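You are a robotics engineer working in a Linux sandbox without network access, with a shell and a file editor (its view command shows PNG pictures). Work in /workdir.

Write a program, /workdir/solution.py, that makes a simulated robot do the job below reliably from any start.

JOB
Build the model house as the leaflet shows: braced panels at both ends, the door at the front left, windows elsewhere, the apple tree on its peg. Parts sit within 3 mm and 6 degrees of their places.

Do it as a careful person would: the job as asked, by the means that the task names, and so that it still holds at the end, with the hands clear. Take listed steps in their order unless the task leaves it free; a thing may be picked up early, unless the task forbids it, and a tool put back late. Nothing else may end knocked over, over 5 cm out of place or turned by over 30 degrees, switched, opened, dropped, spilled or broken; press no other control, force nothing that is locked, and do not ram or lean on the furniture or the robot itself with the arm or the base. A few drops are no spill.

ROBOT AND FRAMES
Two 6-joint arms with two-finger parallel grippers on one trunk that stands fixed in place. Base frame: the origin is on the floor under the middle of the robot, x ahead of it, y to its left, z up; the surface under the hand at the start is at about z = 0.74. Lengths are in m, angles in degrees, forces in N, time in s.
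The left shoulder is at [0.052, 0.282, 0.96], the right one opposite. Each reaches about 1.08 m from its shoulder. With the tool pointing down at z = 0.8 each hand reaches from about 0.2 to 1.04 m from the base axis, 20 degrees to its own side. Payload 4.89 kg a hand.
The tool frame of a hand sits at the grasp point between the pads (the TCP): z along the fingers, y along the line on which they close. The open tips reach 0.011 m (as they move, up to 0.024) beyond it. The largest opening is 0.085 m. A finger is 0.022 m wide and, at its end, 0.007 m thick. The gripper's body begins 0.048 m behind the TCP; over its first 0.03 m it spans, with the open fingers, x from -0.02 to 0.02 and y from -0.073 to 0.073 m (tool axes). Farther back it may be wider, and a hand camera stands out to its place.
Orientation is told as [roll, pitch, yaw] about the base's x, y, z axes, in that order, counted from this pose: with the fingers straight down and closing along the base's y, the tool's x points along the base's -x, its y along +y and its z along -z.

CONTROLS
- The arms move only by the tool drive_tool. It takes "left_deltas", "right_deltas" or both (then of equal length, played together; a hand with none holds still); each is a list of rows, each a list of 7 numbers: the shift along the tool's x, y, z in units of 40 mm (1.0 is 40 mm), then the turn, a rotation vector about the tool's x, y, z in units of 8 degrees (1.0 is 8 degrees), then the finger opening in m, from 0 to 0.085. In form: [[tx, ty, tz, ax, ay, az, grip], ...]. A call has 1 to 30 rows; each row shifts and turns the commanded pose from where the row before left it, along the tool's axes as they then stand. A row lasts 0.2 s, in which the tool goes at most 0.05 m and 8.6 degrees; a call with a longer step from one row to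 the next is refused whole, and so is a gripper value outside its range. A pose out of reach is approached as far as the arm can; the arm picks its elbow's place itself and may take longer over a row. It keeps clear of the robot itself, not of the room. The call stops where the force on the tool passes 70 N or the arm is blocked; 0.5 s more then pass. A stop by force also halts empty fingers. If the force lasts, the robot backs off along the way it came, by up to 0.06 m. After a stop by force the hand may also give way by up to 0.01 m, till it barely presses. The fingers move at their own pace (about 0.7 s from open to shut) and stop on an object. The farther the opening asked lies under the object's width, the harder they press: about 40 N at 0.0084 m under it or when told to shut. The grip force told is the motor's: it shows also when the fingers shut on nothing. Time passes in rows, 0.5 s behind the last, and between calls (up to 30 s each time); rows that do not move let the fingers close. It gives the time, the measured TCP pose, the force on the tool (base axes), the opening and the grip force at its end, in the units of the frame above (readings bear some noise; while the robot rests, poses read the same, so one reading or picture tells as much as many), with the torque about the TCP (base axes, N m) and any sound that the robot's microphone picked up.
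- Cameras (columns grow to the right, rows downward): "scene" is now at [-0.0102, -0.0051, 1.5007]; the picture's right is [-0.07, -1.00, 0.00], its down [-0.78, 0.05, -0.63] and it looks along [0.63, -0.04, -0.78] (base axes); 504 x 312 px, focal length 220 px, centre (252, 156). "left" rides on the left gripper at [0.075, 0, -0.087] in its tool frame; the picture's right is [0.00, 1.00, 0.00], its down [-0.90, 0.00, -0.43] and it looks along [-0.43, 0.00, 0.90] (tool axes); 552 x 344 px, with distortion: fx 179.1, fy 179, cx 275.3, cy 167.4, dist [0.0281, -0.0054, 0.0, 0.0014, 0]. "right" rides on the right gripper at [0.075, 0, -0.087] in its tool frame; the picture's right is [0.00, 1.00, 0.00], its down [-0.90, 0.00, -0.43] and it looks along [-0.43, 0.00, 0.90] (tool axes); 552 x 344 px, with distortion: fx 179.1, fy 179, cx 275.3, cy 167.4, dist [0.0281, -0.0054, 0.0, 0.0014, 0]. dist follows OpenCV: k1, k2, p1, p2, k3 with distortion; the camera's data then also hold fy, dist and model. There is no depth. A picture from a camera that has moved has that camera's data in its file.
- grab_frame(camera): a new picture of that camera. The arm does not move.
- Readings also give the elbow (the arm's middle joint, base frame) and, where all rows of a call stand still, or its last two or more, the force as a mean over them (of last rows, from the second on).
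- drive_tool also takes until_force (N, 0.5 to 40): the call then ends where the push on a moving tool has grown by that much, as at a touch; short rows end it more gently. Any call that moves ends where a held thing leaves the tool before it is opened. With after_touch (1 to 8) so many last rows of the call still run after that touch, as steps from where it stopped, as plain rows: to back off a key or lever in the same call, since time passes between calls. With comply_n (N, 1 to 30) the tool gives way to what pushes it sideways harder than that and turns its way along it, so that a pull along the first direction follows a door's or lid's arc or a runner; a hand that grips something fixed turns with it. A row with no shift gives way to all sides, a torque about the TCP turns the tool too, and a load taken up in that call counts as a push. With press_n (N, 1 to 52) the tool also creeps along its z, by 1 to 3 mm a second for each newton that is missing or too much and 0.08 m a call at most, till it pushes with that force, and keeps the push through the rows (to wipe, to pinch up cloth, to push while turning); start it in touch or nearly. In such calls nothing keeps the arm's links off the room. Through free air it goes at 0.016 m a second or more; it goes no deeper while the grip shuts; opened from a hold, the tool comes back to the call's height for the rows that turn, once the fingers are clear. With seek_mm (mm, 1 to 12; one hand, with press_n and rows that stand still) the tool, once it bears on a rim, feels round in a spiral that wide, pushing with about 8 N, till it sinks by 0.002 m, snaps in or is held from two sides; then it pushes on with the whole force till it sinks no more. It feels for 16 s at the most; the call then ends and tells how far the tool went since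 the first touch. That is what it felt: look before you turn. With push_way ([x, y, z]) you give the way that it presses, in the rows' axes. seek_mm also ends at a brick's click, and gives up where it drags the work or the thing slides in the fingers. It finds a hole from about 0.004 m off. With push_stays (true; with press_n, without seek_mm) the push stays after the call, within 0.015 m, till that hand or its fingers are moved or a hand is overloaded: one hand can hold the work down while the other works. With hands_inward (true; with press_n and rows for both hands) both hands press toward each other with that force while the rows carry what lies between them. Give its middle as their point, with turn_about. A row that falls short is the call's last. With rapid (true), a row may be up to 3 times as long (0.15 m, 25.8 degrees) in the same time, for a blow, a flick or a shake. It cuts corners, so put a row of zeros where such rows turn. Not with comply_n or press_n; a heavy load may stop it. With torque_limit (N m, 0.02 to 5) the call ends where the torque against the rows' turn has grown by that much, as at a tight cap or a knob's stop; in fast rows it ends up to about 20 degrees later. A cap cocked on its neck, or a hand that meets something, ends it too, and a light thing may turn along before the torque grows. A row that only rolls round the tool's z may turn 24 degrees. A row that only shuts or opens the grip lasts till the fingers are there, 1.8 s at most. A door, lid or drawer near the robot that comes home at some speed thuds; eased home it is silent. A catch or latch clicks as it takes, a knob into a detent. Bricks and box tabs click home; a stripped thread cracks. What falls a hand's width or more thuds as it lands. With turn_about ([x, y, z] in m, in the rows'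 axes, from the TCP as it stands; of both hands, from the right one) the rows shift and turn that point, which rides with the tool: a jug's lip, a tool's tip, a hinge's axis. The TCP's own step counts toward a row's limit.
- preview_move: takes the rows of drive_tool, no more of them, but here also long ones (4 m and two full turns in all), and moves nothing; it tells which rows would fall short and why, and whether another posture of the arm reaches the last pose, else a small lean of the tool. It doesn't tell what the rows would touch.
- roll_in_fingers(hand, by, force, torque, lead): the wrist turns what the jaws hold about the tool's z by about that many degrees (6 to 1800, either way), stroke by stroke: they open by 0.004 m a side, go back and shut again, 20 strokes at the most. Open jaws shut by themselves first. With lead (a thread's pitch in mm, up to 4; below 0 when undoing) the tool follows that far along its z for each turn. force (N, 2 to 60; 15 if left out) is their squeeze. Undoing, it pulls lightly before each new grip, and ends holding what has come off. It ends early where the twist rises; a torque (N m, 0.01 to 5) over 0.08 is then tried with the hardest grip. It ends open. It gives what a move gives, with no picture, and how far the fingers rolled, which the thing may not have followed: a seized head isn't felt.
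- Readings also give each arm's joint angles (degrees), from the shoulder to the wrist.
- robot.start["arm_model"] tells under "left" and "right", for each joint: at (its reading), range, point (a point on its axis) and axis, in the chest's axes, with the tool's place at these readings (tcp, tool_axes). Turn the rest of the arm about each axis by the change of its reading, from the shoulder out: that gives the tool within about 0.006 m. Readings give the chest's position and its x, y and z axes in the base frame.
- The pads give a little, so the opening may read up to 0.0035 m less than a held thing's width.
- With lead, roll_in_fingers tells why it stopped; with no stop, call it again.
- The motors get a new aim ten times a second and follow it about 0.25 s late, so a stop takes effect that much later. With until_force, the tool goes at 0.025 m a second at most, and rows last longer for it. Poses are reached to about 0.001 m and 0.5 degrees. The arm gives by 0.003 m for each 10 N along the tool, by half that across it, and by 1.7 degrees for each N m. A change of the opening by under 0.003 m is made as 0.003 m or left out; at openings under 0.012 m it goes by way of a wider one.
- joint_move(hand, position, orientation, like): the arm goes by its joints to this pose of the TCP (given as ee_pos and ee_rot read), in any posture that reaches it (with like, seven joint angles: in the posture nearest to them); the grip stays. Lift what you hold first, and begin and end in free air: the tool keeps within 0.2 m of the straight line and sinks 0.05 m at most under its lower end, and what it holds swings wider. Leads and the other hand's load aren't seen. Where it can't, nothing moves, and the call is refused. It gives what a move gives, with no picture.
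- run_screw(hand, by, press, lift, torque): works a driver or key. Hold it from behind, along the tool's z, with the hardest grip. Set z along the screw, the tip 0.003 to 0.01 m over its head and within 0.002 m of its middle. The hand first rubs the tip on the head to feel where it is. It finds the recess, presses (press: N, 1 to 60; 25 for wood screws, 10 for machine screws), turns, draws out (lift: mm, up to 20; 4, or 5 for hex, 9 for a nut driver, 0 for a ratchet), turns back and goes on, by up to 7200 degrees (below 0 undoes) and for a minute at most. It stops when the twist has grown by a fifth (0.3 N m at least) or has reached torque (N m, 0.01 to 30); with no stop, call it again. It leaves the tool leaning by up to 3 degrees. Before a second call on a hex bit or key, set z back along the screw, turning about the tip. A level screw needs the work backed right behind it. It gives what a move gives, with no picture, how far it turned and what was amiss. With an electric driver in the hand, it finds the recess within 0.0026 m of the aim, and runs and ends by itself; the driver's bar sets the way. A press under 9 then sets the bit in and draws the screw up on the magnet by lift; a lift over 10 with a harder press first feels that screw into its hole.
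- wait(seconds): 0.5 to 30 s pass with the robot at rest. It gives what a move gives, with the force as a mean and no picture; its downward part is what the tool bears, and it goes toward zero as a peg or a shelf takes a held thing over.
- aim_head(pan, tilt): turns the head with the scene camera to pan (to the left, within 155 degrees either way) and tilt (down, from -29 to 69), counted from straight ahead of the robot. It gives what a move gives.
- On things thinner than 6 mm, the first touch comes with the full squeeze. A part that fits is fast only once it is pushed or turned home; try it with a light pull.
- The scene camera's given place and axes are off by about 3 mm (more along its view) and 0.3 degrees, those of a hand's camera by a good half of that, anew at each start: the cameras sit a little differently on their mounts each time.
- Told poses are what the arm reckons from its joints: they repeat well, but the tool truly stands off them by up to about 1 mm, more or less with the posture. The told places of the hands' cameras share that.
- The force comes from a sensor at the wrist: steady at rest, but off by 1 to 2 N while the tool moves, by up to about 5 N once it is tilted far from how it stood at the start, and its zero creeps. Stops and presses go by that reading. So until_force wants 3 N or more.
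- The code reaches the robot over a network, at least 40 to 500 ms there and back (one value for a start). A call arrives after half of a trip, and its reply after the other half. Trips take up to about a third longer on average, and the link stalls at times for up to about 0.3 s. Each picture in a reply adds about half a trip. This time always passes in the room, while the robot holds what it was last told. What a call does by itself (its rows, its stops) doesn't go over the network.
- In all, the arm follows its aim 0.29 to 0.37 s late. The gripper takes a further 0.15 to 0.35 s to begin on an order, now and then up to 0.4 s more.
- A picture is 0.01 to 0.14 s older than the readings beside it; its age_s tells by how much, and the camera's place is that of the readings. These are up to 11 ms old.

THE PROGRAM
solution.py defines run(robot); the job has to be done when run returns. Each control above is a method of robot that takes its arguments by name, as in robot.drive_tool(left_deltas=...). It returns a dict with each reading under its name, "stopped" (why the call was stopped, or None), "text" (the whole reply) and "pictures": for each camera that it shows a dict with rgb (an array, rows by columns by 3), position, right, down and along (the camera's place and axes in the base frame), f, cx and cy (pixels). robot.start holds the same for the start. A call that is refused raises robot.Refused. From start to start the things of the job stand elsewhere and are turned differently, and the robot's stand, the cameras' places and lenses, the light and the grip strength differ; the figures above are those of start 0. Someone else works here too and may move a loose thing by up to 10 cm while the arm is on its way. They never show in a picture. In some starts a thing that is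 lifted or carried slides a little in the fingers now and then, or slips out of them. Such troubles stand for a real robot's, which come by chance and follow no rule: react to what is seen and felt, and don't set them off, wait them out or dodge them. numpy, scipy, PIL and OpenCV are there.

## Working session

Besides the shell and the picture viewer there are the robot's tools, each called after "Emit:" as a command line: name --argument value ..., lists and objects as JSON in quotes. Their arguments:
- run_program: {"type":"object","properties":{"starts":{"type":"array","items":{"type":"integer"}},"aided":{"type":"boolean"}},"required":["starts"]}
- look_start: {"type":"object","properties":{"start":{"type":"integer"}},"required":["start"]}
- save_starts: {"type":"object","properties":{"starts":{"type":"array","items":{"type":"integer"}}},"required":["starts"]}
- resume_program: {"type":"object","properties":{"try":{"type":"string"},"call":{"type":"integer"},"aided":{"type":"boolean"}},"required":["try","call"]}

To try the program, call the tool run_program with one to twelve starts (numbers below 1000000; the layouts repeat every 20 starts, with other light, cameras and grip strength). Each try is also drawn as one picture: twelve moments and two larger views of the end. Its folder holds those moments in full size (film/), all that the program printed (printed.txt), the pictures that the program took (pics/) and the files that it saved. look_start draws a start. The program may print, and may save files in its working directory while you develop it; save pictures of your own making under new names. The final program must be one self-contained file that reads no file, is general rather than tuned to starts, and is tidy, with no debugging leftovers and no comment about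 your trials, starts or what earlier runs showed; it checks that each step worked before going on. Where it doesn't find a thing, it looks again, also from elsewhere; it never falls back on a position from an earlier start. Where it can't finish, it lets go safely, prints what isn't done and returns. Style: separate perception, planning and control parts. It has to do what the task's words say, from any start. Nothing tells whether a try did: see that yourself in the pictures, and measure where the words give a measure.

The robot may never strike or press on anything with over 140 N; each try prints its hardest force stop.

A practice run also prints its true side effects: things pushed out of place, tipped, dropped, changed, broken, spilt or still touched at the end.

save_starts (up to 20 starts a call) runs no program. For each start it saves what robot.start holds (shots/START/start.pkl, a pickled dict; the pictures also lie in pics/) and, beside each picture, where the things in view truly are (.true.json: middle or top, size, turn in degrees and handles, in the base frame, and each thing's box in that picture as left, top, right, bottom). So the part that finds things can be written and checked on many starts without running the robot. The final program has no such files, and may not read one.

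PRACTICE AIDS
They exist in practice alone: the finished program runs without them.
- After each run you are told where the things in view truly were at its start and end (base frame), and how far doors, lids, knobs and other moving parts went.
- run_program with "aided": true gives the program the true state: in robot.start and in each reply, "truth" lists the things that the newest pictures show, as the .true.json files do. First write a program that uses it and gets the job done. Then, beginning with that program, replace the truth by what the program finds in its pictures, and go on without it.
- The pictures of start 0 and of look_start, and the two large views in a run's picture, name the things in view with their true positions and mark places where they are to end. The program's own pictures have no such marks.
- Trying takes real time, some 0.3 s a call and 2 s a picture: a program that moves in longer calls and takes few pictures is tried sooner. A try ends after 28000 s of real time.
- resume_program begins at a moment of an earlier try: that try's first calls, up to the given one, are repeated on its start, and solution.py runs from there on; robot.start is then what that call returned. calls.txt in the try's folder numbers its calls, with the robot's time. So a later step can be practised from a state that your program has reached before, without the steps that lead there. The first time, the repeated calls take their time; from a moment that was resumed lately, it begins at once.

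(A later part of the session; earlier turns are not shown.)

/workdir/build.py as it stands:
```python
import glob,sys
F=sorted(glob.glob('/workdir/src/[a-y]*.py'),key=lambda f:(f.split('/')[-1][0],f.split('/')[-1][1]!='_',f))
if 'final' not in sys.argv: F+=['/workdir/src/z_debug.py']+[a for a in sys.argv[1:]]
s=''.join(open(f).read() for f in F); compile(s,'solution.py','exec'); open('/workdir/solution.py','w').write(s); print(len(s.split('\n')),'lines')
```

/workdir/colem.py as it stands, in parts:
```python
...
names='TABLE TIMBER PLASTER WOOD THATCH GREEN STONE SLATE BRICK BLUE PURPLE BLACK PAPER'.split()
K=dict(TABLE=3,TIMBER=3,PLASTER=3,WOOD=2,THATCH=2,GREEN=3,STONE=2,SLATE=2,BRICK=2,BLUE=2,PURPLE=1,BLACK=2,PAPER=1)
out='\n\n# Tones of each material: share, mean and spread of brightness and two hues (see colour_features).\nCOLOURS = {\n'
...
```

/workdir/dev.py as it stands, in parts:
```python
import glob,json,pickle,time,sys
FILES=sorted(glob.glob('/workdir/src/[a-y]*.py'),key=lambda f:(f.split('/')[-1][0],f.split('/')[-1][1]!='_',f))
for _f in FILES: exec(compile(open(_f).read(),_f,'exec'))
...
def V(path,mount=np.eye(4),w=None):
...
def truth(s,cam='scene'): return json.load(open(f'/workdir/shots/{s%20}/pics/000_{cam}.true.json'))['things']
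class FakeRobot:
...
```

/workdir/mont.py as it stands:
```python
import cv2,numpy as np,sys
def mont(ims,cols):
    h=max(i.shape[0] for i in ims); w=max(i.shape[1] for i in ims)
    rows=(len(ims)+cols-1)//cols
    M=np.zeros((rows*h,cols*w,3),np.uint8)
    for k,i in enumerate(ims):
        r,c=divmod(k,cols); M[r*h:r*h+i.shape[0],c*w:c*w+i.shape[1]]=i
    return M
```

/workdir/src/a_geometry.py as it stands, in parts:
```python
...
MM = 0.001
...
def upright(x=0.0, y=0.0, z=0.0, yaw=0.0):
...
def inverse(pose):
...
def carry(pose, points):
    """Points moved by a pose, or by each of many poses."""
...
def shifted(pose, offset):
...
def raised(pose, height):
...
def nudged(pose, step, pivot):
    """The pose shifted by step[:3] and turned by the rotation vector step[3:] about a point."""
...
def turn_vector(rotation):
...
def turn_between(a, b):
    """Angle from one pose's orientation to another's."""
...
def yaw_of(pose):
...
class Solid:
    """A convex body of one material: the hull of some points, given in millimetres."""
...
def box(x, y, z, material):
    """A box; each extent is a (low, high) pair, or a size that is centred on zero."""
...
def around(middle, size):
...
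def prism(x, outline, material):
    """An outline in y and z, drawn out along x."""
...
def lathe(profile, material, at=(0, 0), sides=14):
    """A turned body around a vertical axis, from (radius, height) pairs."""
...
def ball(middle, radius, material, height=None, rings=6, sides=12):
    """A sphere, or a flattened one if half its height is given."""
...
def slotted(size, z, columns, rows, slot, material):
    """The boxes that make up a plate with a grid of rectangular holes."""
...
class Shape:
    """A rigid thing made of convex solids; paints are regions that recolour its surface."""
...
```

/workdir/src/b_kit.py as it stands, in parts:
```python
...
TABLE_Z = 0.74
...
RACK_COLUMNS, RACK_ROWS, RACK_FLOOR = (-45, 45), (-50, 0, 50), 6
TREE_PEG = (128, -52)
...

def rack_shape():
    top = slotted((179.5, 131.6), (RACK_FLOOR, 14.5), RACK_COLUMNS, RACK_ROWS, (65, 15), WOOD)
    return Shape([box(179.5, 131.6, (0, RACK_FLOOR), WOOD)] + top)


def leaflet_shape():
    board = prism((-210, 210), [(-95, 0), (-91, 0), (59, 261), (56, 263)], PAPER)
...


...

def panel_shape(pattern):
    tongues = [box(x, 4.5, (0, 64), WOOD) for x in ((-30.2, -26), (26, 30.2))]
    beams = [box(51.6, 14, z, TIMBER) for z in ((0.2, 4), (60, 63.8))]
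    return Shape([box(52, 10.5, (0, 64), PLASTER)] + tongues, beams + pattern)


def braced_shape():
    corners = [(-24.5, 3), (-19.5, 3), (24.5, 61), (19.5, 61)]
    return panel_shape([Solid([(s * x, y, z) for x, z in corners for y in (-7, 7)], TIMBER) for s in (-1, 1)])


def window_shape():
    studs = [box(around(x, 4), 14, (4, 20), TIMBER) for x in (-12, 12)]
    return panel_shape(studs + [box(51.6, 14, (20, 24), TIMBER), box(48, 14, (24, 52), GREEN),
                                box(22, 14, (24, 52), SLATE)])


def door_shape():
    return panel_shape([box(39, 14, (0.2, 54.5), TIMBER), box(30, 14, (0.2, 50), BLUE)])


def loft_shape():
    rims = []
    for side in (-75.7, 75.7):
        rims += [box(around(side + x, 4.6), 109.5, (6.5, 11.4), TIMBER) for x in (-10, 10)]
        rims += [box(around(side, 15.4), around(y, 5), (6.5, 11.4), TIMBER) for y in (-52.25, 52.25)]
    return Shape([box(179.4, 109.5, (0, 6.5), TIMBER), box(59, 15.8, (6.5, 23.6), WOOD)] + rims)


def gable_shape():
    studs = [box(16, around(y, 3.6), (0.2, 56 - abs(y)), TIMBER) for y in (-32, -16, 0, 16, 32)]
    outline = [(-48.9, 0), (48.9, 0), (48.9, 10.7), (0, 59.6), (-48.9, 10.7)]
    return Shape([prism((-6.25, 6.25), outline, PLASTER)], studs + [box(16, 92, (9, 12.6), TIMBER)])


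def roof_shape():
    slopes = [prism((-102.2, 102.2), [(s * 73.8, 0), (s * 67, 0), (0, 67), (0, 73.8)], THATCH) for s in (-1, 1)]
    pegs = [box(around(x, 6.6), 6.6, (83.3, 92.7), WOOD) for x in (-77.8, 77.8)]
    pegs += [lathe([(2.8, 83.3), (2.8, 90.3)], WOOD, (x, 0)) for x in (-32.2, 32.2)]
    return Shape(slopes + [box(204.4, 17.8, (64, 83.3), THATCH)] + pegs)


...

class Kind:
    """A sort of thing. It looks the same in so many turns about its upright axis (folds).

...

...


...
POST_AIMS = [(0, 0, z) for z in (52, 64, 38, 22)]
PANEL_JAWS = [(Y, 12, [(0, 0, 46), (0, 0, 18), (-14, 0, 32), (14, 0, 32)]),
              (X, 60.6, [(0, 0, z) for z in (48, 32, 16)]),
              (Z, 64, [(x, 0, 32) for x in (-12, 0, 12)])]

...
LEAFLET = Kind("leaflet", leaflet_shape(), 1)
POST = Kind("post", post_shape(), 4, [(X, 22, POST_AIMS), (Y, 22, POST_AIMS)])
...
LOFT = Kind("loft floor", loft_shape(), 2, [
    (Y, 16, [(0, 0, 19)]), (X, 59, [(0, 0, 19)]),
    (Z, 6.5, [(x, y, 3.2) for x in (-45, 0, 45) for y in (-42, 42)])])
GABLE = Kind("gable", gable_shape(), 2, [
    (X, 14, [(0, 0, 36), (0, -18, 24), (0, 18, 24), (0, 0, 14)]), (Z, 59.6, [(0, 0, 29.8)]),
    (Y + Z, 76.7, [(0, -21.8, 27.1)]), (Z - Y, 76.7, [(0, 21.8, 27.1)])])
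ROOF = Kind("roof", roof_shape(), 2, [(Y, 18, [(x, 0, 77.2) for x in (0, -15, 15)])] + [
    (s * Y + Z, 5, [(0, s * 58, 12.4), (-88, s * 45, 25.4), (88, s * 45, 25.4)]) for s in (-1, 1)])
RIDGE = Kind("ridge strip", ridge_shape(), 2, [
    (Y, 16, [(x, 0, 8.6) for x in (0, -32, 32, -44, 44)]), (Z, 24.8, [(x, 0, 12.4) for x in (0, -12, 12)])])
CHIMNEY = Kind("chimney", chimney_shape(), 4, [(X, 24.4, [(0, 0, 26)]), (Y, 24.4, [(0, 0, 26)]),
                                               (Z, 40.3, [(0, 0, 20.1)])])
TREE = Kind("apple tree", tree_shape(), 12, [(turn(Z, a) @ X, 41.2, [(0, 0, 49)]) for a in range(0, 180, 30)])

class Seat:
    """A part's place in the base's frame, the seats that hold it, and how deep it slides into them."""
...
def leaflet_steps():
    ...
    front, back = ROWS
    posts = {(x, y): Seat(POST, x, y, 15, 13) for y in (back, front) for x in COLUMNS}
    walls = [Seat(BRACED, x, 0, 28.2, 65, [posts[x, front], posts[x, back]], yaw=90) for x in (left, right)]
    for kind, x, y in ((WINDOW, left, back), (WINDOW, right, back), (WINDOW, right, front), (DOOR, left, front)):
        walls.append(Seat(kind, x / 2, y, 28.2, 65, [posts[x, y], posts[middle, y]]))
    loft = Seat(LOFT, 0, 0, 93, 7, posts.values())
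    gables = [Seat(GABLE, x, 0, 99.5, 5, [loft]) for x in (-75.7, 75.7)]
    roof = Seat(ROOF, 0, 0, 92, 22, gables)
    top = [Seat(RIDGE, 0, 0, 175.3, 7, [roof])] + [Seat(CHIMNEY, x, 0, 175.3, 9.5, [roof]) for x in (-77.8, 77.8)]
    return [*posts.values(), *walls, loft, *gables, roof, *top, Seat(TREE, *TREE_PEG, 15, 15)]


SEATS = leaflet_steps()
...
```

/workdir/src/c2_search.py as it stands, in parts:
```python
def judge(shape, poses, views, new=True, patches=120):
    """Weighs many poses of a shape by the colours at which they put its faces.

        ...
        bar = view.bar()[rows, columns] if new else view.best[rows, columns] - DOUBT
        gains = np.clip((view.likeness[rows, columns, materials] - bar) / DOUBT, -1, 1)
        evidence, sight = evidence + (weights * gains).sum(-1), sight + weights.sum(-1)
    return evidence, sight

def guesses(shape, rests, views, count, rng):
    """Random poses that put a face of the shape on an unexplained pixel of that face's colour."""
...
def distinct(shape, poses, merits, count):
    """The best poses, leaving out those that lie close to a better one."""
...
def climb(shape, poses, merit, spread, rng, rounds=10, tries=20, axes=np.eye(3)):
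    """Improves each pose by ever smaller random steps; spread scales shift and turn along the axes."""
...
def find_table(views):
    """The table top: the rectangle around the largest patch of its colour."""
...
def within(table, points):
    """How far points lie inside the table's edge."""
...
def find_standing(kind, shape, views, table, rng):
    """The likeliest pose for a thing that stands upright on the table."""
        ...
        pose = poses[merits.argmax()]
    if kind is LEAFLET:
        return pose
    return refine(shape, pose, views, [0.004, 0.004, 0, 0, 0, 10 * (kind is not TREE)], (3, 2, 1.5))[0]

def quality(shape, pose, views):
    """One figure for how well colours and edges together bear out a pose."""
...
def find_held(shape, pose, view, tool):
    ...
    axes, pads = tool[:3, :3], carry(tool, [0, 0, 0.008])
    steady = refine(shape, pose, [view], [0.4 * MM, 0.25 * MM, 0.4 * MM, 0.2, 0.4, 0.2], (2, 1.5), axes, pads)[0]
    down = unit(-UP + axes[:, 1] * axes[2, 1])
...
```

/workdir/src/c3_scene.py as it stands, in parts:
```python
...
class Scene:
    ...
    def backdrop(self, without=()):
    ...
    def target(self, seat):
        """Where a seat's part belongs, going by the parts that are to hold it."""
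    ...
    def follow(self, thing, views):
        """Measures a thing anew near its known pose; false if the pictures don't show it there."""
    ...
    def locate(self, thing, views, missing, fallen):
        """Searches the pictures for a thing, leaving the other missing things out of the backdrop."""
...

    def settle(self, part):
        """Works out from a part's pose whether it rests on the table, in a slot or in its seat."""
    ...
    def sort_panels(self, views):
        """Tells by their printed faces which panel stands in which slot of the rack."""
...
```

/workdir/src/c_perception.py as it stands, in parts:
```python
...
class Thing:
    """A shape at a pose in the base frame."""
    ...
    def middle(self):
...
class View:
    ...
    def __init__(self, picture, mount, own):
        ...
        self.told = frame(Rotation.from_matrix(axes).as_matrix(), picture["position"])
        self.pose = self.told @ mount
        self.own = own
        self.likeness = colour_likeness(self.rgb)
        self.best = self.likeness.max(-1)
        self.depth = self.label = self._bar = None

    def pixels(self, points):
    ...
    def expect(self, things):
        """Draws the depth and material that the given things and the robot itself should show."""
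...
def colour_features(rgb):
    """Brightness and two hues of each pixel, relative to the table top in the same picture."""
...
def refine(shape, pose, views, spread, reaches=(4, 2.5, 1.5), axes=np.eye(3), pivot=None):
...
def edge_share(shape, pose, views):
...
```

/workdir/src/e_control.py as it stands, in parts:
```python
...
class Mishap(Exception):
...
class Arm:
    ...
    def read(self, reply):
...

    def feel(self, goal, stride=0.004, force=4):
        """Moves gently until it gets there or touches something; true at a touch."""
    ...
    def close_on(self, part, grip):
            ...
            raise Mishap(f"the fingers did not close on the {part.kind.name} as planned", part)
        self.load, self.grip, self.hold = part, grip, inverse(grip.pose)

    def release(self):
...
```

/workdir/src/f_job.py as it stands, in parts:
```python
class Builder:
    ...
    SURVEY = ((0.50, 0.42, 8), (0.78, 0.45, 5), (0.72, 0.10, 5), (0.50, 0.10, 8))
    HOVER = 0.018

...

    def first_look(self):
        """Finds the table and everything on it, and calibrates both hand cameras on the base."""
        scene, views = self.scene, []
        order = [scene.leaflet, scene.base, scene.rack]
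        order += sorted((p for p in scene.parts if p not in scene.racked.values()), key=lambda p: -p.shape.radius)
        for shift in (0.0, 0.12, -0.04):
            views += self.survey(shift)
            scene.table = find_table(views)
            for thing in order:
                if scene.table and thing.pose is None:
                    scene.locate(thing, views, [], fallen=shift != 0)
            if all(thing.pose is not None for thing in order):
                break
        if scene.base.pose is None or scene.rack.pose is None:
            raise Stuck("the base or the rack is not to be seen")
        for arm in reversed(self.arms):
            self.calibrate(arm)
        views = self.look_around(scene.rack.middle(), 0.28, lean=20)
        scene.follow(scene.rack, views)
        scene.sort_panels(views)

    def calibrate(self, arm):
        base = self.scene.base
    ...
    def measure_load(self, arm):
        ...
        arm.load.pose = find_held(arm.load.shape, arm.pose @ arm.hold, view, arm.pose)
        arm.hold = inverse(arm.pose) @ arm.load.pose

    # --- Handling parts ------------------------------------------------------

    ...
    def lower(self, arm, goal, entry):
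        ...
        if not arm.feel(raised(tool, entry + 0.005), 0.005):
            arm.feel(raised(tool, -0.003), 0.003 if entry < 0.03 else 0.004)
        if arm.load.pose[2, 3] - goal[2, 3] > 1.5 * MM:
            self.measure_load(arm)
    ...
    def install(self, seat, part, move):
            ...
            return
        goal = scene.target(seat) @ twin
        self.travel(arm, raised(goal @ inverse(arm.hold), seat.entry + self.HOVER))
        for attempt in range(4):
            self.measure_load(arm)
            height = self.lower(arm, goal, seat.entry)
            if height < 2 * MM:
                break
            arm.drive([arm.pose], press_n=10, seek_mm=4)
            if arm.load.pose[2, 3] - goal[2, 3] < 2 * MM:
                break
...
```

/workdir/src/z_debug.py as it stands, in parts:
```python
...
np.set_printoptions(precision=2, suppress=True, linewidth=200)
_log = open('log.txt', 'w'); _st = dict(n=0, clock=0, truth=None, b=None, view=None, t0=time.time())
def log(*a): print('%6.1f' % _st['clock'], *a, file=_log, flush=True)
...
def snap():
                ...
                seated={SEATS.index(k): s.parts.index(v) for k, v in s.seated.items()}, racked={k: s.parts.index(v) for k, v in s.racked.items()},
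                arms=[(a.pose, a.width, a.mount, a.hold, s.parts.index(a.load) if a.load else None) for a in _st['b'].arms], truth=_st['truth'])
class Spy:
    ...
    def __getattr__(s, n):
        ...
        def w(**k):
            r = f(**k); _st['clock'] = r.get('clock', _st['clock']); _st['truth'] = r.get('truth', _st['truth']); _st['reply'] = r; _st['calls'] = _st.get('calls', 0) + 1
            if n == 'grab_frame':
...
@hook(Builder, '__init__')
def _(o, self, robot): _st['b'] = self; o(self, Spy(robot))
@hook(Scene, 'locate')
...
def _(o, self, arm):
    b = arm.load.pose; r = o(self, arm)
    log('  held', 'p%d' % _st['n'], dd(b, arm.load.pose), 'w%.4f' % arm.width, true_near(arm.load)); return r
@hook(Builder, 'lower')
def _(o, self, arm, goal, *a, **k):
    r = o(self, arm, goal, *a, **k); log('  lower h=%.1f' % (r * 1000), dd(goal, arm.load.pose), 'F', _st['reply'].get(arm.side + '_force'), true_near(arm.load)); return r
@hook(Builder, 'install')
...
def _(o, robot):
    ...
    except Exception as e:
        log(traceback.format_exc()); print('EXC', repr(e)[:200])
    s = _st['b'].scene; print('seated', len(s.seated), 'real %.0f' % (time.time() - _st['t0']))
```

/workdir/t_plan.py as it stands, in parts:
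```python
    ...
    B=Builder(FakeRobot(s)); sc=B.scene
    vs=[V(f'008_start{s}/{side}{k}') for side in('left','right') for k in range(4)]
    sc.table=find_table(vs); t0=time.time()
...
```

```bash
cd /workdir && cat > ed.py <<'E'
def sub(f,*pairs):
    p='/workdir/src/'+f+'.py'; s=open(p).read()
    for a,b in zip(pairs[::2],pairs[1::2]):
        assert s.count(a)>=1,(f,a[:70]); s=s.replace(a,b)
    open(p,'w').write(s)
def between(f,start,end,new):
    p='/workdir/src/'+f+'.py'; s=open(p).read(); i=s.index(start); j=s.index(end,i+len(start)) if end else len(s)
    open(p,'w').write(s[:i]+new+s[j:])
E
python - <<'E'
from ed import *
between('b_kit','def rack_shape','def leaflet_shape','''def rack_shape():
    top = slotted((180, 131.6), (RACK_FLOOR, 15.5), RACK_COLUMNS, RACK_ROWS, (64.6, 15), WOOD)
    return Shape([box(180, 131.6, (0, RACK_FLOOR), WOOD)] + top)


''')
between('b_kit','def panel_shape','class Kind','''def panel_shape(pattern):
    tongues = [box(x, 4.4, (0, 65.3), WOOD) for x in ((-30.4, -26.2), (26.2, 30.4))]
    beams = [box(52, 14, z, TIMBER) for z in ((0.2, 4.5), (61, 65.1))]
    return Shape([box(52.4, 10.6, (0, 65.3), PLASTER)] + tongues, beams + pattern)


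def braced_shape():
    corners = [(-24.5, 4), (-19.5, 4), (24.5, 62), (19.5, 62)]
    return panel_shape([Solid([(s * x, y, z) for x, z in corners for y in (-7, 7)], TIMBER) for s in (-1, 1)])


def window_shape():
    studs = [box(around(x, 4), 14, (4, 21), TIMBER) for x in (-12, 12)]
    return panel_shape(studs + [box(52, 14, (21, 25), TIMBER), box(48, 14, (25, 53), GREEN),
                                box(22, 14, (25, 53), SLATE)])


def door_shape():
    return panel_shape([box(39, 14, (0.2, 55.5), TIMBER), box(30, 14, (0.2, 51), BLUE)])


def loft_shape():
    rims = []
    for side in (-76, 76):
        rims += [box(around(side + x, 4.6), 110, (7.5, 12.6), TIMBER) for x in (-10, 10)]
        rims += [box(around(side, 15.4), around(y, 5), (7.5, 12.6), TIMBER) for y in (-52.5, 52.5)]
    return Shape([box(180, 110, (0, 7.5), TIMBER), box(59.4, 15.8, (7.5, 24.8), WOOD)] + rims)


def gable_shape():
    studs = [box(16, around(y, 3.6), (0.2, 57 - abs(y)), TIMBER) for y in (-32, -16, 0, 16, 32)]
    outline = [(-49, 0), (49, 0), (49, 11.6), (0, 60.6), (-49, 11.6)]
    return Shape([prism((-6.3, 6.3), outline, PLASTER)], studs + [box(16, 92, (10, 13.6), TIMBER)])


def roof_shape():
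    slopes = [prism((-102.5, 102.5), [(s * 74.3, 0), (s * 67.5, 0), (0, 67.5), (0, 74.3)], THATCH) for s in (-1, 1)]
    pegs = [box(around(x, 6.6), 6.6, (84.5, 94), WOOD) for x in (-78, 78)]
    pegs += [lathe([(2.9, 84.5), (2.9, 91.5)], WOOD, (x, 0)) for x in (-32.2, 32.2)]
    return Shape(slopes + [box(205, 17.8, (65, 84.5), THATCH)] + pegs)


def ridge_shape():
    flowers = [ball((x, 0, 20.6), 4.4, PURPLE) for x in (-47, -18, -6, 6, 18, 47)]
    return Shape([box(109.6, 16.2, (0, 12), GREEN)] + flowers, spacing=0.003)


def chimney_shape():
    pot = lathe([(5, 34.3), (5, 41.3)], BRICK)
    return Shape([box(22, 22, (0, 31), BRICK), box(24.5, 24.5, (31, 34.3), STONE), pot], spacing=0.003)


def tree_shape():
    stem = [lathe([(14.2, 0), (14.2, 3)], TIMBER, sides=18), lathe([(7.9, 3), (7.9, 35)], TIMBER)]
    return Shape(stem + [ball((0, 0, 49.5), 21, GREEN, 17.5, 9, 18), ball((0, 0, 56.5), 18.8, GREEN, 16, 9, 18)])


''')
sub('b_kit','(Z, 64, [(x, 0, 32) for x in (-12, 0, 12)])','(Z, 65.6, [(x, 0, 32.7) for x in (-12, 0, 12)])',
 '(Y, 12, [(0, 0, 46)','(Y, 12, [(0, 0, 47)','(X, 60.6,','(X, 61,',
 '(Y, 16, [(0, 0, 19)]), (X, 59, [(0, 0, 19)])','(Y, 16, [(0, 0, 20)]), (X, 59.6, [(0, 0, 20)])','(Z, 6.5, [(x, y, 3.2)','(Z, 7.7, [(x, y, 3.8)',
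 '(Z, 59.6, [(0, 0, 29.8)])','(Z, 60.6, [(0, 0, 30.3)])','76.7, [(0, -21.8, 27.1)]','77.5, [(0, -21.6, 27.4)]','76.7, [(0, 21.8, 27.1)]','77.5, [(0, 21.6, 27.4)]',
 '(x, 0, 77.2)','(x, 0, 78)','12.4), (-88, s * 45, 25.4), (88, s * 45, 25.4)','12.9), (-88, s * 45, 25.9), (88, s * 45, 25.9)',
 '(Z, 24.8, [(x, 0, 12.4)','(Z, 25, [(x, 0, 12.5)','(X, 24.4, [(0, 0, 26)]), (Y, 24.4, [(0, 0, 26)])','(X, 24.5, [(0, 0, 27)]), (Y, 24.5, [(0, 0, 27)])','(Z, 40.3, [(0, 0, 20.1)])','(Z, 41.3, [(0, 0, 20.6)])','[(0, 0, 49)]','[(0, 0, 50)]',
 'Seat(POST, x, y, 15, 13)','Seat(POST, x, y, 18, 12)','28.2, 65,','30, 66,','Seat(LOFT, 0, 0, 93, 7,','Seat(LOFT, 0, 0, 96, 7,','Seat(GABLE, x, 0, 99.5, 5, [loft]) for x in (-75.7, 75.7)','Seat(GABLE, x, 0, 104, 5, [loft]) for x in (left, right)',
 'Seat(ROOF, 0, 0, 92,','Seat(ROOF, 0, 0, 97,','175.3','182','(-77.8, 77.8)','(-78, 78)','*TREE_PEG, 15, 15)','*TREE_PEG, 18, 12)')
sub('c2_search','''        evidence, sight = evidence + (weights * gains).sum(-1), sight + weights.sum(-1)''','''        evidence = evidence + (weights * gains).sum(-1)
        sight = sight + (weights * (view.label[rows, columns] < PAPER) if new else weights).sum(-1)''',
'''    if kind is LEAFLET:
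        return pose
''','''    if kind is LEAFLET:
        pose = refine(shape, pose, views, [0.02, 0.02, 0, 0, 0, 5], (12, 9, 6, 4))[0]
''',
'''[0.4 * MM, 0.25 * MM, 0.4 * MM, 0.2, 0.4, 0.2], (2, 1.5)''','''[0.8 * MM, 0.25 * MM, 0.5 * MM, 0.2, 0.4, 0.2], (3, 2, 1.5)''')
between('e_control','    def go(','    def feel(','''    def near(self, goal, distance, angle):
        return np.linalg.norm(self.pose[:3, 3] - goal[:3, 3]) < distance and turn_between(self.pose, goal) < angle

    def go(self, *goals):
        """Moves through free air."""
        stopped = self.drive(goals)
        if not stopped and not self.near(goals[-1], 0.002, 1):
            stopped = self.drive(goals[-1:], until_force=8)
        if stopped or not self.near(goals[-1], 0.005, 3):
            raise Mishap(f"the {self.side} hand did not get where it was sent", self.load)

''')
sub('e_control','''        self.load, self.grip, self.hold = part, grip, inverse(grip.pose)
''','''        off = (inverse(self.pose) @ part.pose @ grip.pose)[:3, 3]
        self.load, self.grip, self.hold = part, grip, shifted(inverse(grip.pose), off * (1, 0, 1))
''')
sub('f_job','''        arm.hold = inverse(arm.pose) @ arm.load.pose
''','''        arm.hold = inverse(arm.pose) @ arm.load.pose
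        return view
''','''            arm.feel(raised(tool, -0.003), 0.003 if entry < 0.03 else 0.004)
        if arm.load.pose[2, 3] - goal[2, 3] > 1.5 * MM:''','''            arm.feel(raised(tool, -0.006), 0.003 if entry < 0.03 else 0.004)
        if arm.load.pose[2, 3] - goal[2, 3] > -9 * MM:''','''        goal = scene.target(seat) @ twin
        self.travel(arm, raised(goal @ inverse(arm.hold), seat.entry + self.HOVER))
        for attempt in range(4):
            self.measure_load(arm)
''','''        self.travel(arm, raised(scene.target(seat) @ twin @ inverse(arm.hold), seat.entry + self.HOVER))
        for attempt in range(4):
            self.measure(scene.base, self.measure_load(arm))
            goal = scene.target(seat) @ twin
''','height < 2 * MM','height < 3 * MM','goal[2, 3] < 2 * MM','goal[2, 3] < 3 * MM')
sub('z_debug',"""    b = arm.load.pose; r = o(self, arm)
    log('  held', 'p%d' % _st['n'], dd(b, arm.load.pose), 'w%.4f' % arm.width, true_near(arm.load)); return r""","""    b = arm.load.pose; r = o(self, arm); R = arm.pose[:3, :3].T; p = arm.load.pose
    log('  held', 'p%d' % _st['n'], R @ (p[:3, 3] - b[:3, 3]) * 1000, R @ turn_vector(p[:3, :3] @ b[:3, :3].T), 'w%.4f' % arm.width, np.array(judge(arm.load.shape, p, [r], new=False, patches=1500)), 'e%.2f' % edge_share(arm.load.shape, p, [r]), true_near(arm.load)); return r""",
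"'F', _st['reply'].get(arm.side + '_force'),","'F', _st['force'].get(arm.side),",
"_st['reply'] = r;","_st['reply'] = r; _st['force'].update({a: r[a + '_force'] for a in ('left', 'right') if a + '_force' in r});","truth=None, b=None","truth=None, force={}, b=None",
"truth=_st['truth'])","truth=_st['truth'], call=_st.get('calls'))",
"log(traceback.format_exc())","log(''.join('%s:%d ' % (f.name, f.lineno) for f in traceback.extract_tb(e.__traceback__) if f.name not in 'w_'), repr(e)[:300])")
E
cat > colfit.py <<'E'
from dev import *
rng=np.random.default_rng(0)
def samples(v,n=400):
    F=colour_features(v.rgb); out=[]
    for m in range(UNKNOWN):
        k=3 if m not in(TABLE,BLACK,PAPER) else 9
        mask=cv2.erode(np.uint8(v.label==m),np.ones((k,k),np.uint8))>0
        if m==BLACK: mask&=F[...,0]<-0.5
        f=F[mask]
        if len(f): out.append(np.column_stack([f[rng.choice(len(f),min(n,len(f)),replace=False)],np.full(min(n,len(f)),m)]))
    return np.vstack(out)
E
cat > t_loc.py <<'E'
from colfit import *
S=[]
for s in map(int,sys.argv[1:]):
    B=Builder(FakeRobot(s)); sc=B.scene
    vs=[V(f'008_start{s}/{side}{k}') for side in('left','right') for k in range(4)]
    sc.table=find_table(vs); t0=time.time()
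    order=[sc.leaflet,sc.base,sc.rack]+sorted((p for p in sc.parts if p not in sc.racked.values()),key=lambda p:-p.shape.radius)
    o=''
    for t in order:
        r=sc.locate(t,vs,[],False); o+=' %s:%s'%(t.kind.name[:4],'%.1f/%.1f'%judge(t.shape,t.pose,vs,patches=1500) if r else 'NO')
        if t is sc.leaflet and r: o+=' %s y%.0f e%.2f'%(t.pose[:2,3],yaw_of(t.pose),edge_share(t.shape,t.pose,vs))
    print(s,o,'%.0fs'%(time.time()-t0))
    if sc.leaflet.pose is not None:
        for v in vs: x=samples(v.expect(sc.backdrop())); S.append(x[x[:,3]==PAPER])
if S: np.save('v/paper.npy',np.vstack(S))
E
python t_loc.py 1 2 3 4 5 6 7 8
```

```text
1  leaf:0.8/2.1 [ 0.95 -0.19] y94 e0.67 base:5.9/8.0 rack:2.6/5.6 roof:3.9/4.6 loft:6.1/8.0 gabl:2.5/4.9 gabl:1.9/4.2 ridg:2.5/4.9 post:2.0/3.9 post:0.9/3.4 post:1.4/2.3 post:0.8/2.9 post:0.9/2.4 post:0.8/2.2 appl:1.8/3.2 chim:2.8/4.4 chim:2.7/4.4 19s
2  leaf:1.2/2.7 [ 0.9  -0.06] y93 e0.67 base:4.8/6.4 rack:2.8/6.6 roof:3.7/4.3 loft:3.7/4.9 gabl:2.0/5.4 gabl:1.7/4.9 ridg:3.1/6.7 post:2.9/6.6 post:1.9/4.0 post:1.3/3.4 post:1.1/3.1 post:0.9/2.4 post:0.7/2.2 appl:2.5/4.9 chim:1.6/2.5 chim:NO 17s
3  leaf:0.7/2.5 [ 0.94 -0.13] y88 e0.55 base:5.4/7.2 rack:2.4/5.7 roof:3.7/4.3 loft:4.9/6.2 gabl:2.2/4.3 gabl:1.3/2.7 ridg:3.0/5.6 post:1.8/3.5 post:1.4/3.3 post:1.4/3.8 post:1.0/2.4 post:0.7/3.2 post:0.5/1.6 appl:2.8/5.2 chim:3.3/5.4 chim:2.3/4.2 18s
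4  leaf:1.4/3.0 [0.96 0.06] y-83 e0.30 base:6.6/9.0 rack:3.5/6.7 roof:3.3/3.7 loft:5.4/7.0 gabl:2.3/4.9 gabl:2.1/4.1 ridg:1.4/3.8 post:1.7/3.9 post:1.5/2.9 post:1.3/2.2 post:1.2/2.6 post:1.1/2.6 post:NO appl:2.3/4.0 chim:3.0/4.8 chim:3.0/4.7 19s
5  leaf:1.2/2.5 [0.99 0.05] y90 e0.64 base:5.6/7.9 rack:2.4/5.3 roof:2.7/3.1 loft:5.5/7.2 gabl:2.3/5.5 gabl:1.4/3.0 ridg:1.6/4.4 post:1.7/4.6 post:1.7/4.2 post:1.1/3.1 post:1.0/3.5 post:0.9/3.2 post:NO appl:2.2/3.9 chim:2.4/4.3 chim:2.1/5.0 18s
6  leaf:1.1/2.3 [ 0.95 -0.14] y95 e0.62 base:6.5/8.8 rack:2.4/5.2 roof:3.7/4.2 loft:4.5/5.9 gabl:2.3/5.2 gabl:1.8/4.1 ridg:2.9/5.2 post:1.6/3.9 post:1.4/3.9 post:1.1/3.6 post:1.1/3.8 post:0.5/2.4 post:0.8/3.3 appl:1.5/3.2 chim:2.7/5.2 chim:1.4/2.7 18s
7  leaf:1.1/2.4 [ 0.93 -0.04] y100 e0.21 base:4.4/6.1 rack:3.1/6.5 roof:4.2/4.8 loft:3.5/4.6 gabl:2.8/5.5 gabl:2.3/4.9 ridg:3.4/7.0 post:2.2/5.8 post:1.8/4.8 post:0.9/2.5 post:0.6/2.8 post:0.6/2.5 post:0.7/2.2 appl:2.7/5.0 chim:3.1/5.8 chim:2.4/4.3 18s
8  leaf:1.2/2.4 [ 0.95 -0.09] y101 e0.20 base:5.6/8.1 rack:2.5/5.7 roof:4.4/5.1 loft:5.8/7.7 gabl:2.2/5.0 gabl:1.1/3.5 ridg:2.3/4.8 post:1.3/4.4 post:1.1/3.2 post:0.8/2.9 post:0.4/2.3 post:0.5/2.5 post:0.7/3.0 appl:1.6/3.5 chim:2.2/4.7 chim:2.1/4.0 19s
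```

```bash
cd /workdir && python - <<'E'
from ed import *
between('c2_search','def find_standing','def quality','''def find_standing(kind, shape, views, table, rng):
    """The likeliest pose for a thing that stands upright on the table."""
    def merit(poses):
        return np.where(within(table, poses[:, :3, 3]) > 0, judge(shape, poses, views)[0], -np.inf)

    poses = guesses(shape, np.eye(4)[None], views, 1500, rng)
    if not len(poses):
        return None
    poses[:, 2, 3] = TABLE_Z
    step = 0.004 + 0.1 * shape.radius
    poses, merits = climb(shape, distinct(shape, poses, merit(poses), 14), merit, [step, step, 0, 0, 0, 18], rng)
    best = poses[merits.argmax()]
    turned = [nudged(best, np.array([0, 0, 0, 0, 0, angle]), carry(best, shape.middle))
              for angle in {1: (0, 0, 180, 180), 4: (0, -30, 30)}.get(kind.folds, (0,))]
    poses = climb(shape, np.array(turned), merit, [step / 2, step / 2, 0, 0, 0, 5], rng)[0]
    reaches = (12, 9, 6, 4, 3, 2) if kind is LEAFLET else (3, 2, 1.5)
    poses = [refine(shape, pose, views, [step / 2, step / 2, 0, 0, 0, 10 * (kind is not TREE)], reaches)[0]
             for pose in poses]
    return max(poses, key=lambda pose: quality(shape, pose, views))


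''')
E
python - <<'E'
import numpy as np
a=np.load('/workdir/v/col_a.npy'); p=np.load('/workdir/v/paper.npy'); print((a[:,3]==12).sum(),len(p))
np.save('/workdir/v/col_a.npy',np.vstack([a[a[:,3]!=12],p]))
E
cd /workdir; sed -i 's/PAPER=1)/PAPER=3)/' colem.py && python colem.py && tail -5 src/b2_colours.py && python t_loc.py 2 4 5 7 8
```

```text
22811 13946
TABLE 30000; TIMBER 30000; PLASTER 26217; WOOD 30000; THATCH 26356; GREEN 25256; STONE 30000; SLATE 30000; BRICK 10810; BLUE 4600; PURPLE 2818; BLACK 30000; PAPER 13946;             (0.54, (-1.71, 0.12, -0.08), (0.29, 0.06, 0.06))],
    PAPER: [(0.12, (-0.66, 0.29, -0.43), (0.23, 0.09, 0.21)),
            (0.25, (-0.25, 0.19, -0.18), (0.17, 0.03, 0.04)),
            (0.63, (0.28, 0.18, -0.15), (0.14, 0.03, 0.03))],
}
2  leaf:2.3/3.2 [ 0.9  -0.06] y-87 e0.91 base:4.7/6.4 rack:2.7/6.6 roof:3.7/4.3 loft:3.6/4.9 gabl:1.8/5.4 gabl:1.6/4.9 ridg:3.1/6.7 post:2.8/6.6 post:1.8/4.0 post:1.2/3.4 post:1.1/3.0 post:0.8/2.4 post:0.6/2.2 appl:2.4/4.9 chim:1.5/2.5 chim:0.7/2.3 22s
4  leaf:2.1/3.2 [0.94 0.05] y-81 e0.21 base:6.5/9.0 rack:3.5/6.7 roof:3.2/3.7 loft:5.4/7.0 gabl:2.3/4.9 gabl:2.0/4.1 ridg:1.3/3.8 post:1.8/4.2 post:1.4/3.0 post:1.3/2.2 post:1.2/2.6 post:1.0/2.7 post:NO appl:2.2/4.0 chim:2.9/4.8 chim:2.9/4.7 21s
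5  leaf:2.2/2.9 [0.99 0.05] y-90 e0.78 base:5.5/7.9 rack:2.4/5.3 roof:2.7/3.1 loft:5.4/7.2 gabl:2.3/5.5 gabl:1.3/3.0 ridg:1.6/4.4 post:1.7/4.6 post:1.5/4.3 post:1.0/3.1 post:0.8/3.4 post:0.7/3.3 post:NO appl:2.2/3.9 chim:2.3/4.3 chim:1.9/5.0 21s
7  leaf:2.3/3.2 [ 0.9  -0.05] y-93 e0.81 base:4.3/6.1 rack:3.1/6.5 roof:4.2/4.8 loft:3.4/4.6 gabl:2.7/5.5 gabl:2.1/4.9 ridg:3.4/7.0 post:2.2/5.8 post:1.8/4.8 post:0.9/2.6 post:0.6/2.5 post:0.6/2.4 post:0.7/2.2 appl:2.7/5.0 chim:2.8/5.8 chim:2.1/4.3 22s
8  leaf:2.3/3.2 [ 0.92 -0.1 ] y-93 e0.67 base:5.5/8.1 rack:2.5/5.7 roof:4.3/5.1 loft:5.8/7.7 gabl:2.1/5.0 gabl:1.0/3.5 ridg:2.3/4.8 post:1.3/4.4 post:1.1/3.3 post:0.6/2.9 post:NO post:NO post:0.5/2.4 appl:1.5/3.5 chim:1.8/4.7 chim:1.9/4.0 21s
```

```bash
cd /workdir && cat > t1.py <<'E'
from colfit import *
ims=[]
for s,ks in ((4,(5,6)),(8,(4,5))):
    B=Builder(FakeRobot(s)); sc=B.scene
    vs=[V(f'008_start{s}/{side}{k}') for side in('left','right') for k in range(4)]
    sc.table=find_table(vs)
    for t in [sc.leaflet,sc.base,sc.rack]: sc.locate(t,vs,[],False)
    P=[upright(*t['centre'][:2],.74,t['yaw']) for t in truth(s) if 'post' in t['name']]
    for v in vs: v.expect(sc.backdrop())
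    for p in P: print(p[:2,3],np.array(judge(POST.shape,p,vs,patches=1500)),np.array(judge(POST.shape,p,vs,new=False,patches=1500)),'%.2f'%edge_share(POST.shape,p,vs))
    for k in ks:
        v=vs[k]; im=v.rgb[:,:,::-1].astype(np.uint8).copy(); im[cv2.Canny(v.label*15,5,10)>0]=(0,0,255)
        ims.append(np.hstack([im[:250],PAL[v.likeness.argmax(2)][:250]]))
cv2.imwrite('v/a.png',cv2.resize(np.vstack(ims),None,fx=1.3,fy=1.3,interpolation=cv2.INTER_NEAREST))
E
python t1.py
```

```text
[ 0.44 -0.42] [1.11 2.15] [1.12 2.15] 0.52
[ 0.46 -0.36] [1.   2.67] [1.01 2.67] 0.50
[ 0.64 -0.42] [2.01 4.15] [2.04 4.15] 0.62
[ 0.79 -0.28] [1.14 2.62] [1.18 2.62] 0.64
[ 0.44 -0.12] [1.23 3.02] [1.25 3.02] 0.50
[ 0.45 -0.47] [0.97 2.12] [1.04 2.12] 0.49
[ 0.76 -0.04] [1.11 3.34] [1.11 3.34] 0.31
[ 0.82 -0.49] [0.42 2.48] [0.43 2.48] 0.57
[ 0.47 -0.28] [0.73 3.04] [0.74 3.04] 0.30
[ 0.4  -0.36] [0.47 2.41] [0.47 2.41] 0.52
[ 0.63 -0.59] [-0.06  3.69] [-0.06  3.69] 0.34
[ 0.6  -0.45] [1.44 4.38] [1.53 4.38] 0.54
```

View /workdir/v/a.png

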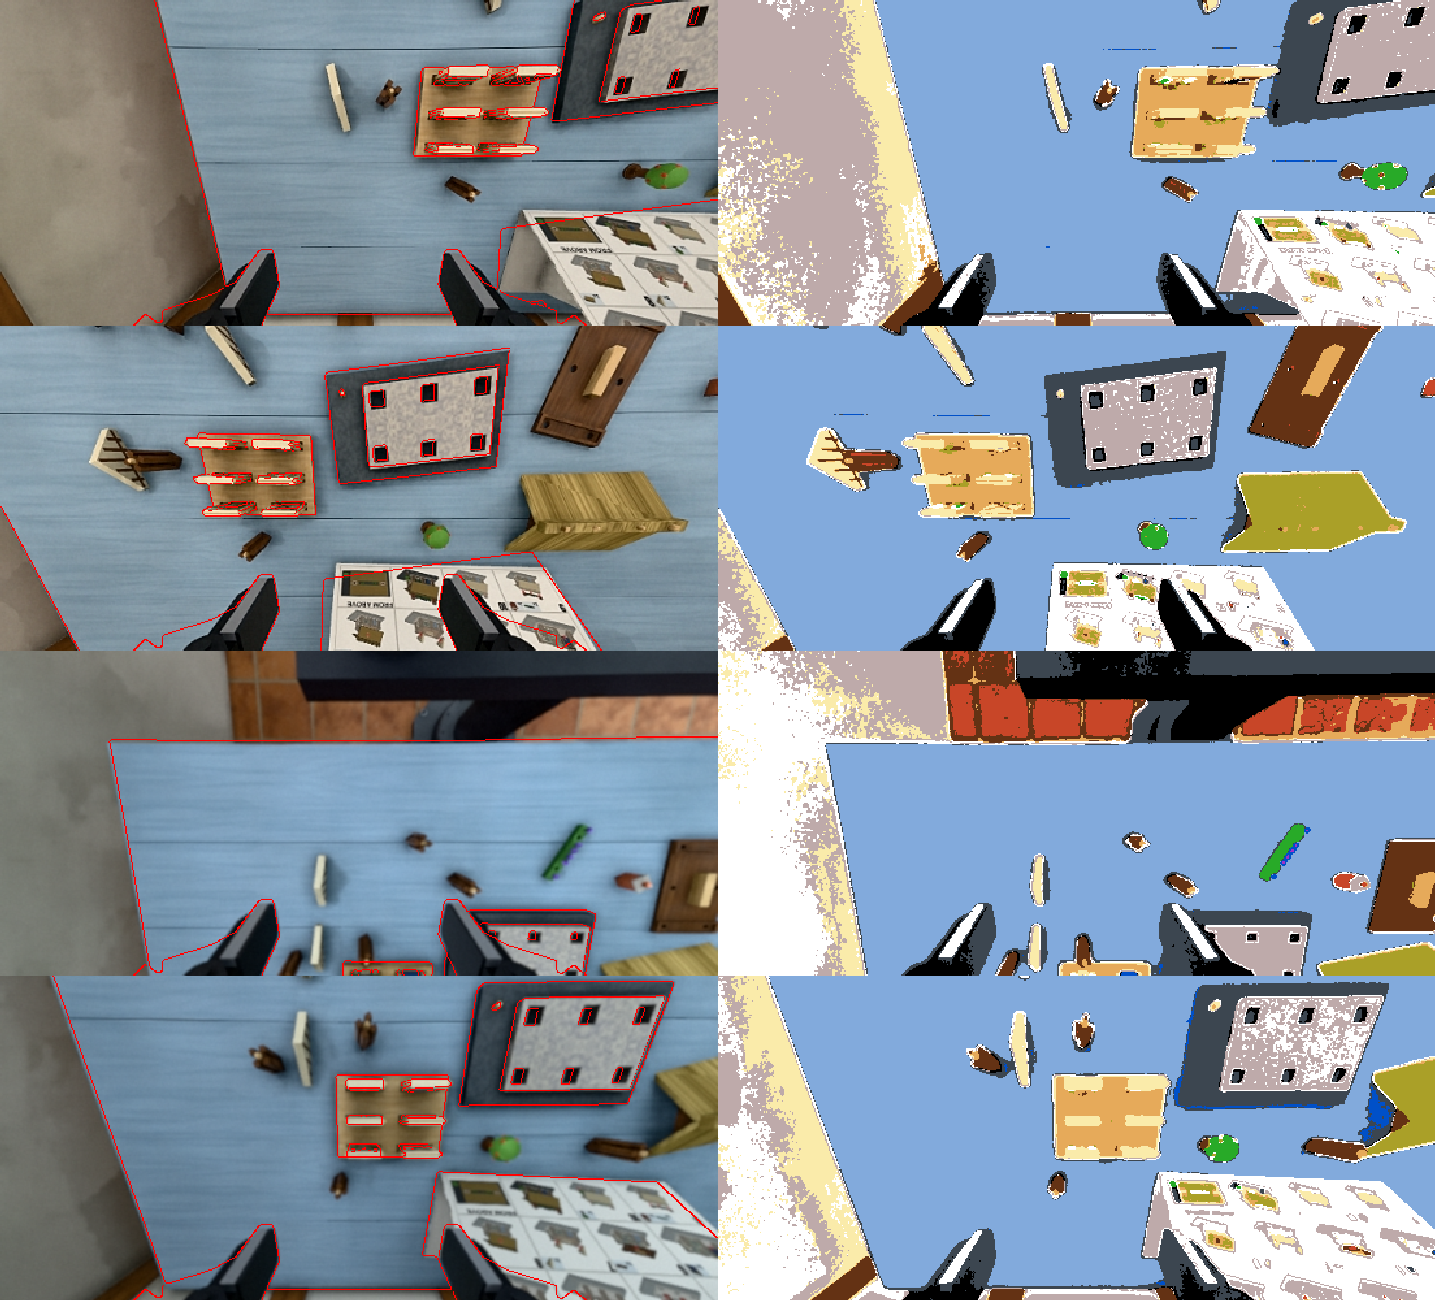

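```bash
cd /workdir && python - <<'E'
from ed import *
sub('c_perception','''        self.best = self.likeness.max(-1)
''','''        self.best = self.likeness.max(-1)
        self.lenient = (self.likeness + cv2.dilate(self.likeness, np.ones((3, 3), np.uint8))) / 2
''','''        self.pose = self.told @ mount
''','''        self.pose = self.told @ mount
''')
sub('c2_search','''gains = np.clip((view.likeness[rows, columns, materials] - bar)''','''gains = np.clip((view.lenient[rows, columns, materials] - bar)''',
'''    def merit(poses):
        return np.where(within(table, poses[:, :3, 3]) > 0, judge(shape, poses, views)[0], -np.inf)
''','''    def merit(poses, patches=120):
        return np.where(within(table, poses[:, :3, 3]) > 0, judge(shape, poses, views, patches=patches)[0], -np.inf)
''','''climb(shape, np.array(turned), merit, [step / 2, step / 2, 0, 0, 0, 5], rng)[0]''','''climb(shape, np.array(turned), lambda p: merit(p, 700), [step / 2, step / 2, 0, 0, 0, 6], rng)[0]''')
s=open('t_loc.py').read()
s=s.replace("        if t is sc.leaflet and r:","        if r and t.kind is POST: o+='(%.0f)'%(1000*min(np.linalg.norm(t.middle()-q['centre']) for q in truth(s)))\n        if t is sc.leaflet and r:").replace("if S: np.save","if 0: np.save")
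open('t_loc.py','w').write(s)
E
python t_loc.py 4 5 8
```

```text
4  leaf:2.6/3.2 [0.94 0.06] y-91 e0.81 base:7.0/9.0 rack:4.2/6.7 roof:3.4/3.7 loft:5.8/7.0 gabl:3.1/4.9 gabl:2.7/4.1 ridg:2.0/3.8 post:2.3/4.2(2) post:1.8/3.0(4) post:1.5/2.6(2) post:1.5/2.1(2) post:1.4/2.7(3) post:0.6/1.3(2) appl:2.6/4.0 chim:3.7/4.8 chim:3.6/4.7 22s
5  leaf:2.4/2.9 [0.99 0.05] y-90 e0.78 base:5.8/7.9 rack:3.1/5.3 roof:2.9/3.2 loft:5.8/7.2 gabl:3.0/5.5 gabl:1.8/3.0 ridg:2.1/4.4 post:2.2/4.6(2) post:2.2/4.3(2) post:1.5/3.1(4) post:1.6/3.3(1) post:1.1/3.3(3) post:0.7/2.9(2) appl:2.5/3.9 chim:2.9/4.3 chim:2.8/5.0 23s
8  leaf:2.6/3.2 [ 0.92 -0.1 ] y-93 e0.67 base:5.9/8.1 rack:3.1/5.7 roof:4.6/5.1 loft:6.0/7.7 gabl:2.8/5.0 gabl:1.6/3.5 ridg:2.9/4.8 post:1.9/4.4(2) post:1.5/3.3(3) post:1.1/2.9(2) post:1.0/3.0(2) post:0.8/2.5(2) post:0.7/2.4(2) appl:1.8/3.5 chim:2.6/4.7 chim:2.7/4.0 26s
```

```bash
cd /workdir && python - <<'E'
from ed import *
between('f_job','    def first_look','    def calibrate','''    def first_look(self):
        """Finds the table and everything on it, and calibrates both hand cameras on the base."""
        scene, views = self.scene, []
        for shift in self.SHIFTS:
            views += self.survey(shift)
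            scene.table = find_table(views)
            if scene.table:
                scene.search(views, fallen=False)
            if all(thing.pose is not None for thing in (scene.leaflet, scene.base, scene.rack)):
                break
        else:
            raise Stuck("the base, the rack or the leaflet is not to be seen")
        for arm in reversed(self.arms):
            self.calibrate(arm)
        views = self.look_around(scene.rack.middle(), 0.28, lean=20)
        scene.follow(scene.rack, views)
        scene.sort_panels(views)

''')
sub('f_job','    HOVER = 0.018','    SHIFTS = (0.0, 0.12, -0.04)\n    HOVER = 0.018')
sub('c3_scene','''    def settle(self, part):''','''    def search(self, views, fallen):
        """Looks for all missing things, the large ones first."""
        for thing in [self.leaflet, self.base, self.rack] + sorted(self.parts, key=lambda p: -p.shape.radius):
            if thing.pose is None and thing not in self.racked.values():
                self.locate(thing, views, [], fallen)

    def settle(self, part):''')
E
cat > mkres.py <<'E'
"""python mkres.py RUN PIC [code file]: dev build that goes on from picture PIC of a run; prints the call number"""
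import sys,glob,pickle,base64,os
d=glob.glob(f'/workdir/runs/{sys.argv[1]}*')[0]; st=pickle.load(open(f'{d}/p{int(sys.argv[2]):03d}.pkl','rb'))['state']
s0=pickle.load(open('/workdir/shots/%d/start.pkl'%(int(d.split('start')[1].split('_')[0])%20),'rb')); s0={k:v for k,v in s0.items() if k!='pictures'}
open('/workdir/v/res.py','w').write(f'''
import base64
_S0,_S=pickle.loads(base64.b64decode({base64.b64encode(pickle.dumps((s0,st)))!r}))
@hook(Builder,'__init__')
def _(o,B,robot):
    robot=Spy(robot); robot.start=_S0; _st['b']=B; o(B,robot._r if 0 else robot); s=B.scene; _st['calls']=_S['call']; _st['res']=True
    for t,q in zip([s.leaflet,s.base,s.rack]+s.parts,_S['poses']): t.pose=q
    s.table=Thing(Shape([box(*(2000*_S['table'][1][:2]),(-30,0),TABLE)]),_S['table'][0])
    s.seated={{SEATS[k]:s.parts[j] for k,j in _S['seated'].items()}}; s.racked={{k:s.parts[j] for k,j in _S['racked'].items()}}
    for a,(pose,w,m,h,l) in zip(B.arms,_S['arms']): a.pose,a.width,a.mount,a.opening=pose,w,m,min(w,.085); assert l is None
Builder.first_look=lambda s:None
''')
os.system('python /workdir/build.py /workdir/v/res.py '+' '.join(sys.argv[3:])); print(os.path.basename(d),'call',st['call'])
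E
python - <<'E'
from ed import *
sub('z_debug',"def _(o, self, robot): _st['b'] = self; o(self, Spy(robot))","def _(o, self, robot): _st['b'] = self; o(self, robot if isinstance(robot, Spy) else Spy(robot))")
E
python build.py
```

```text
1804 lines
```

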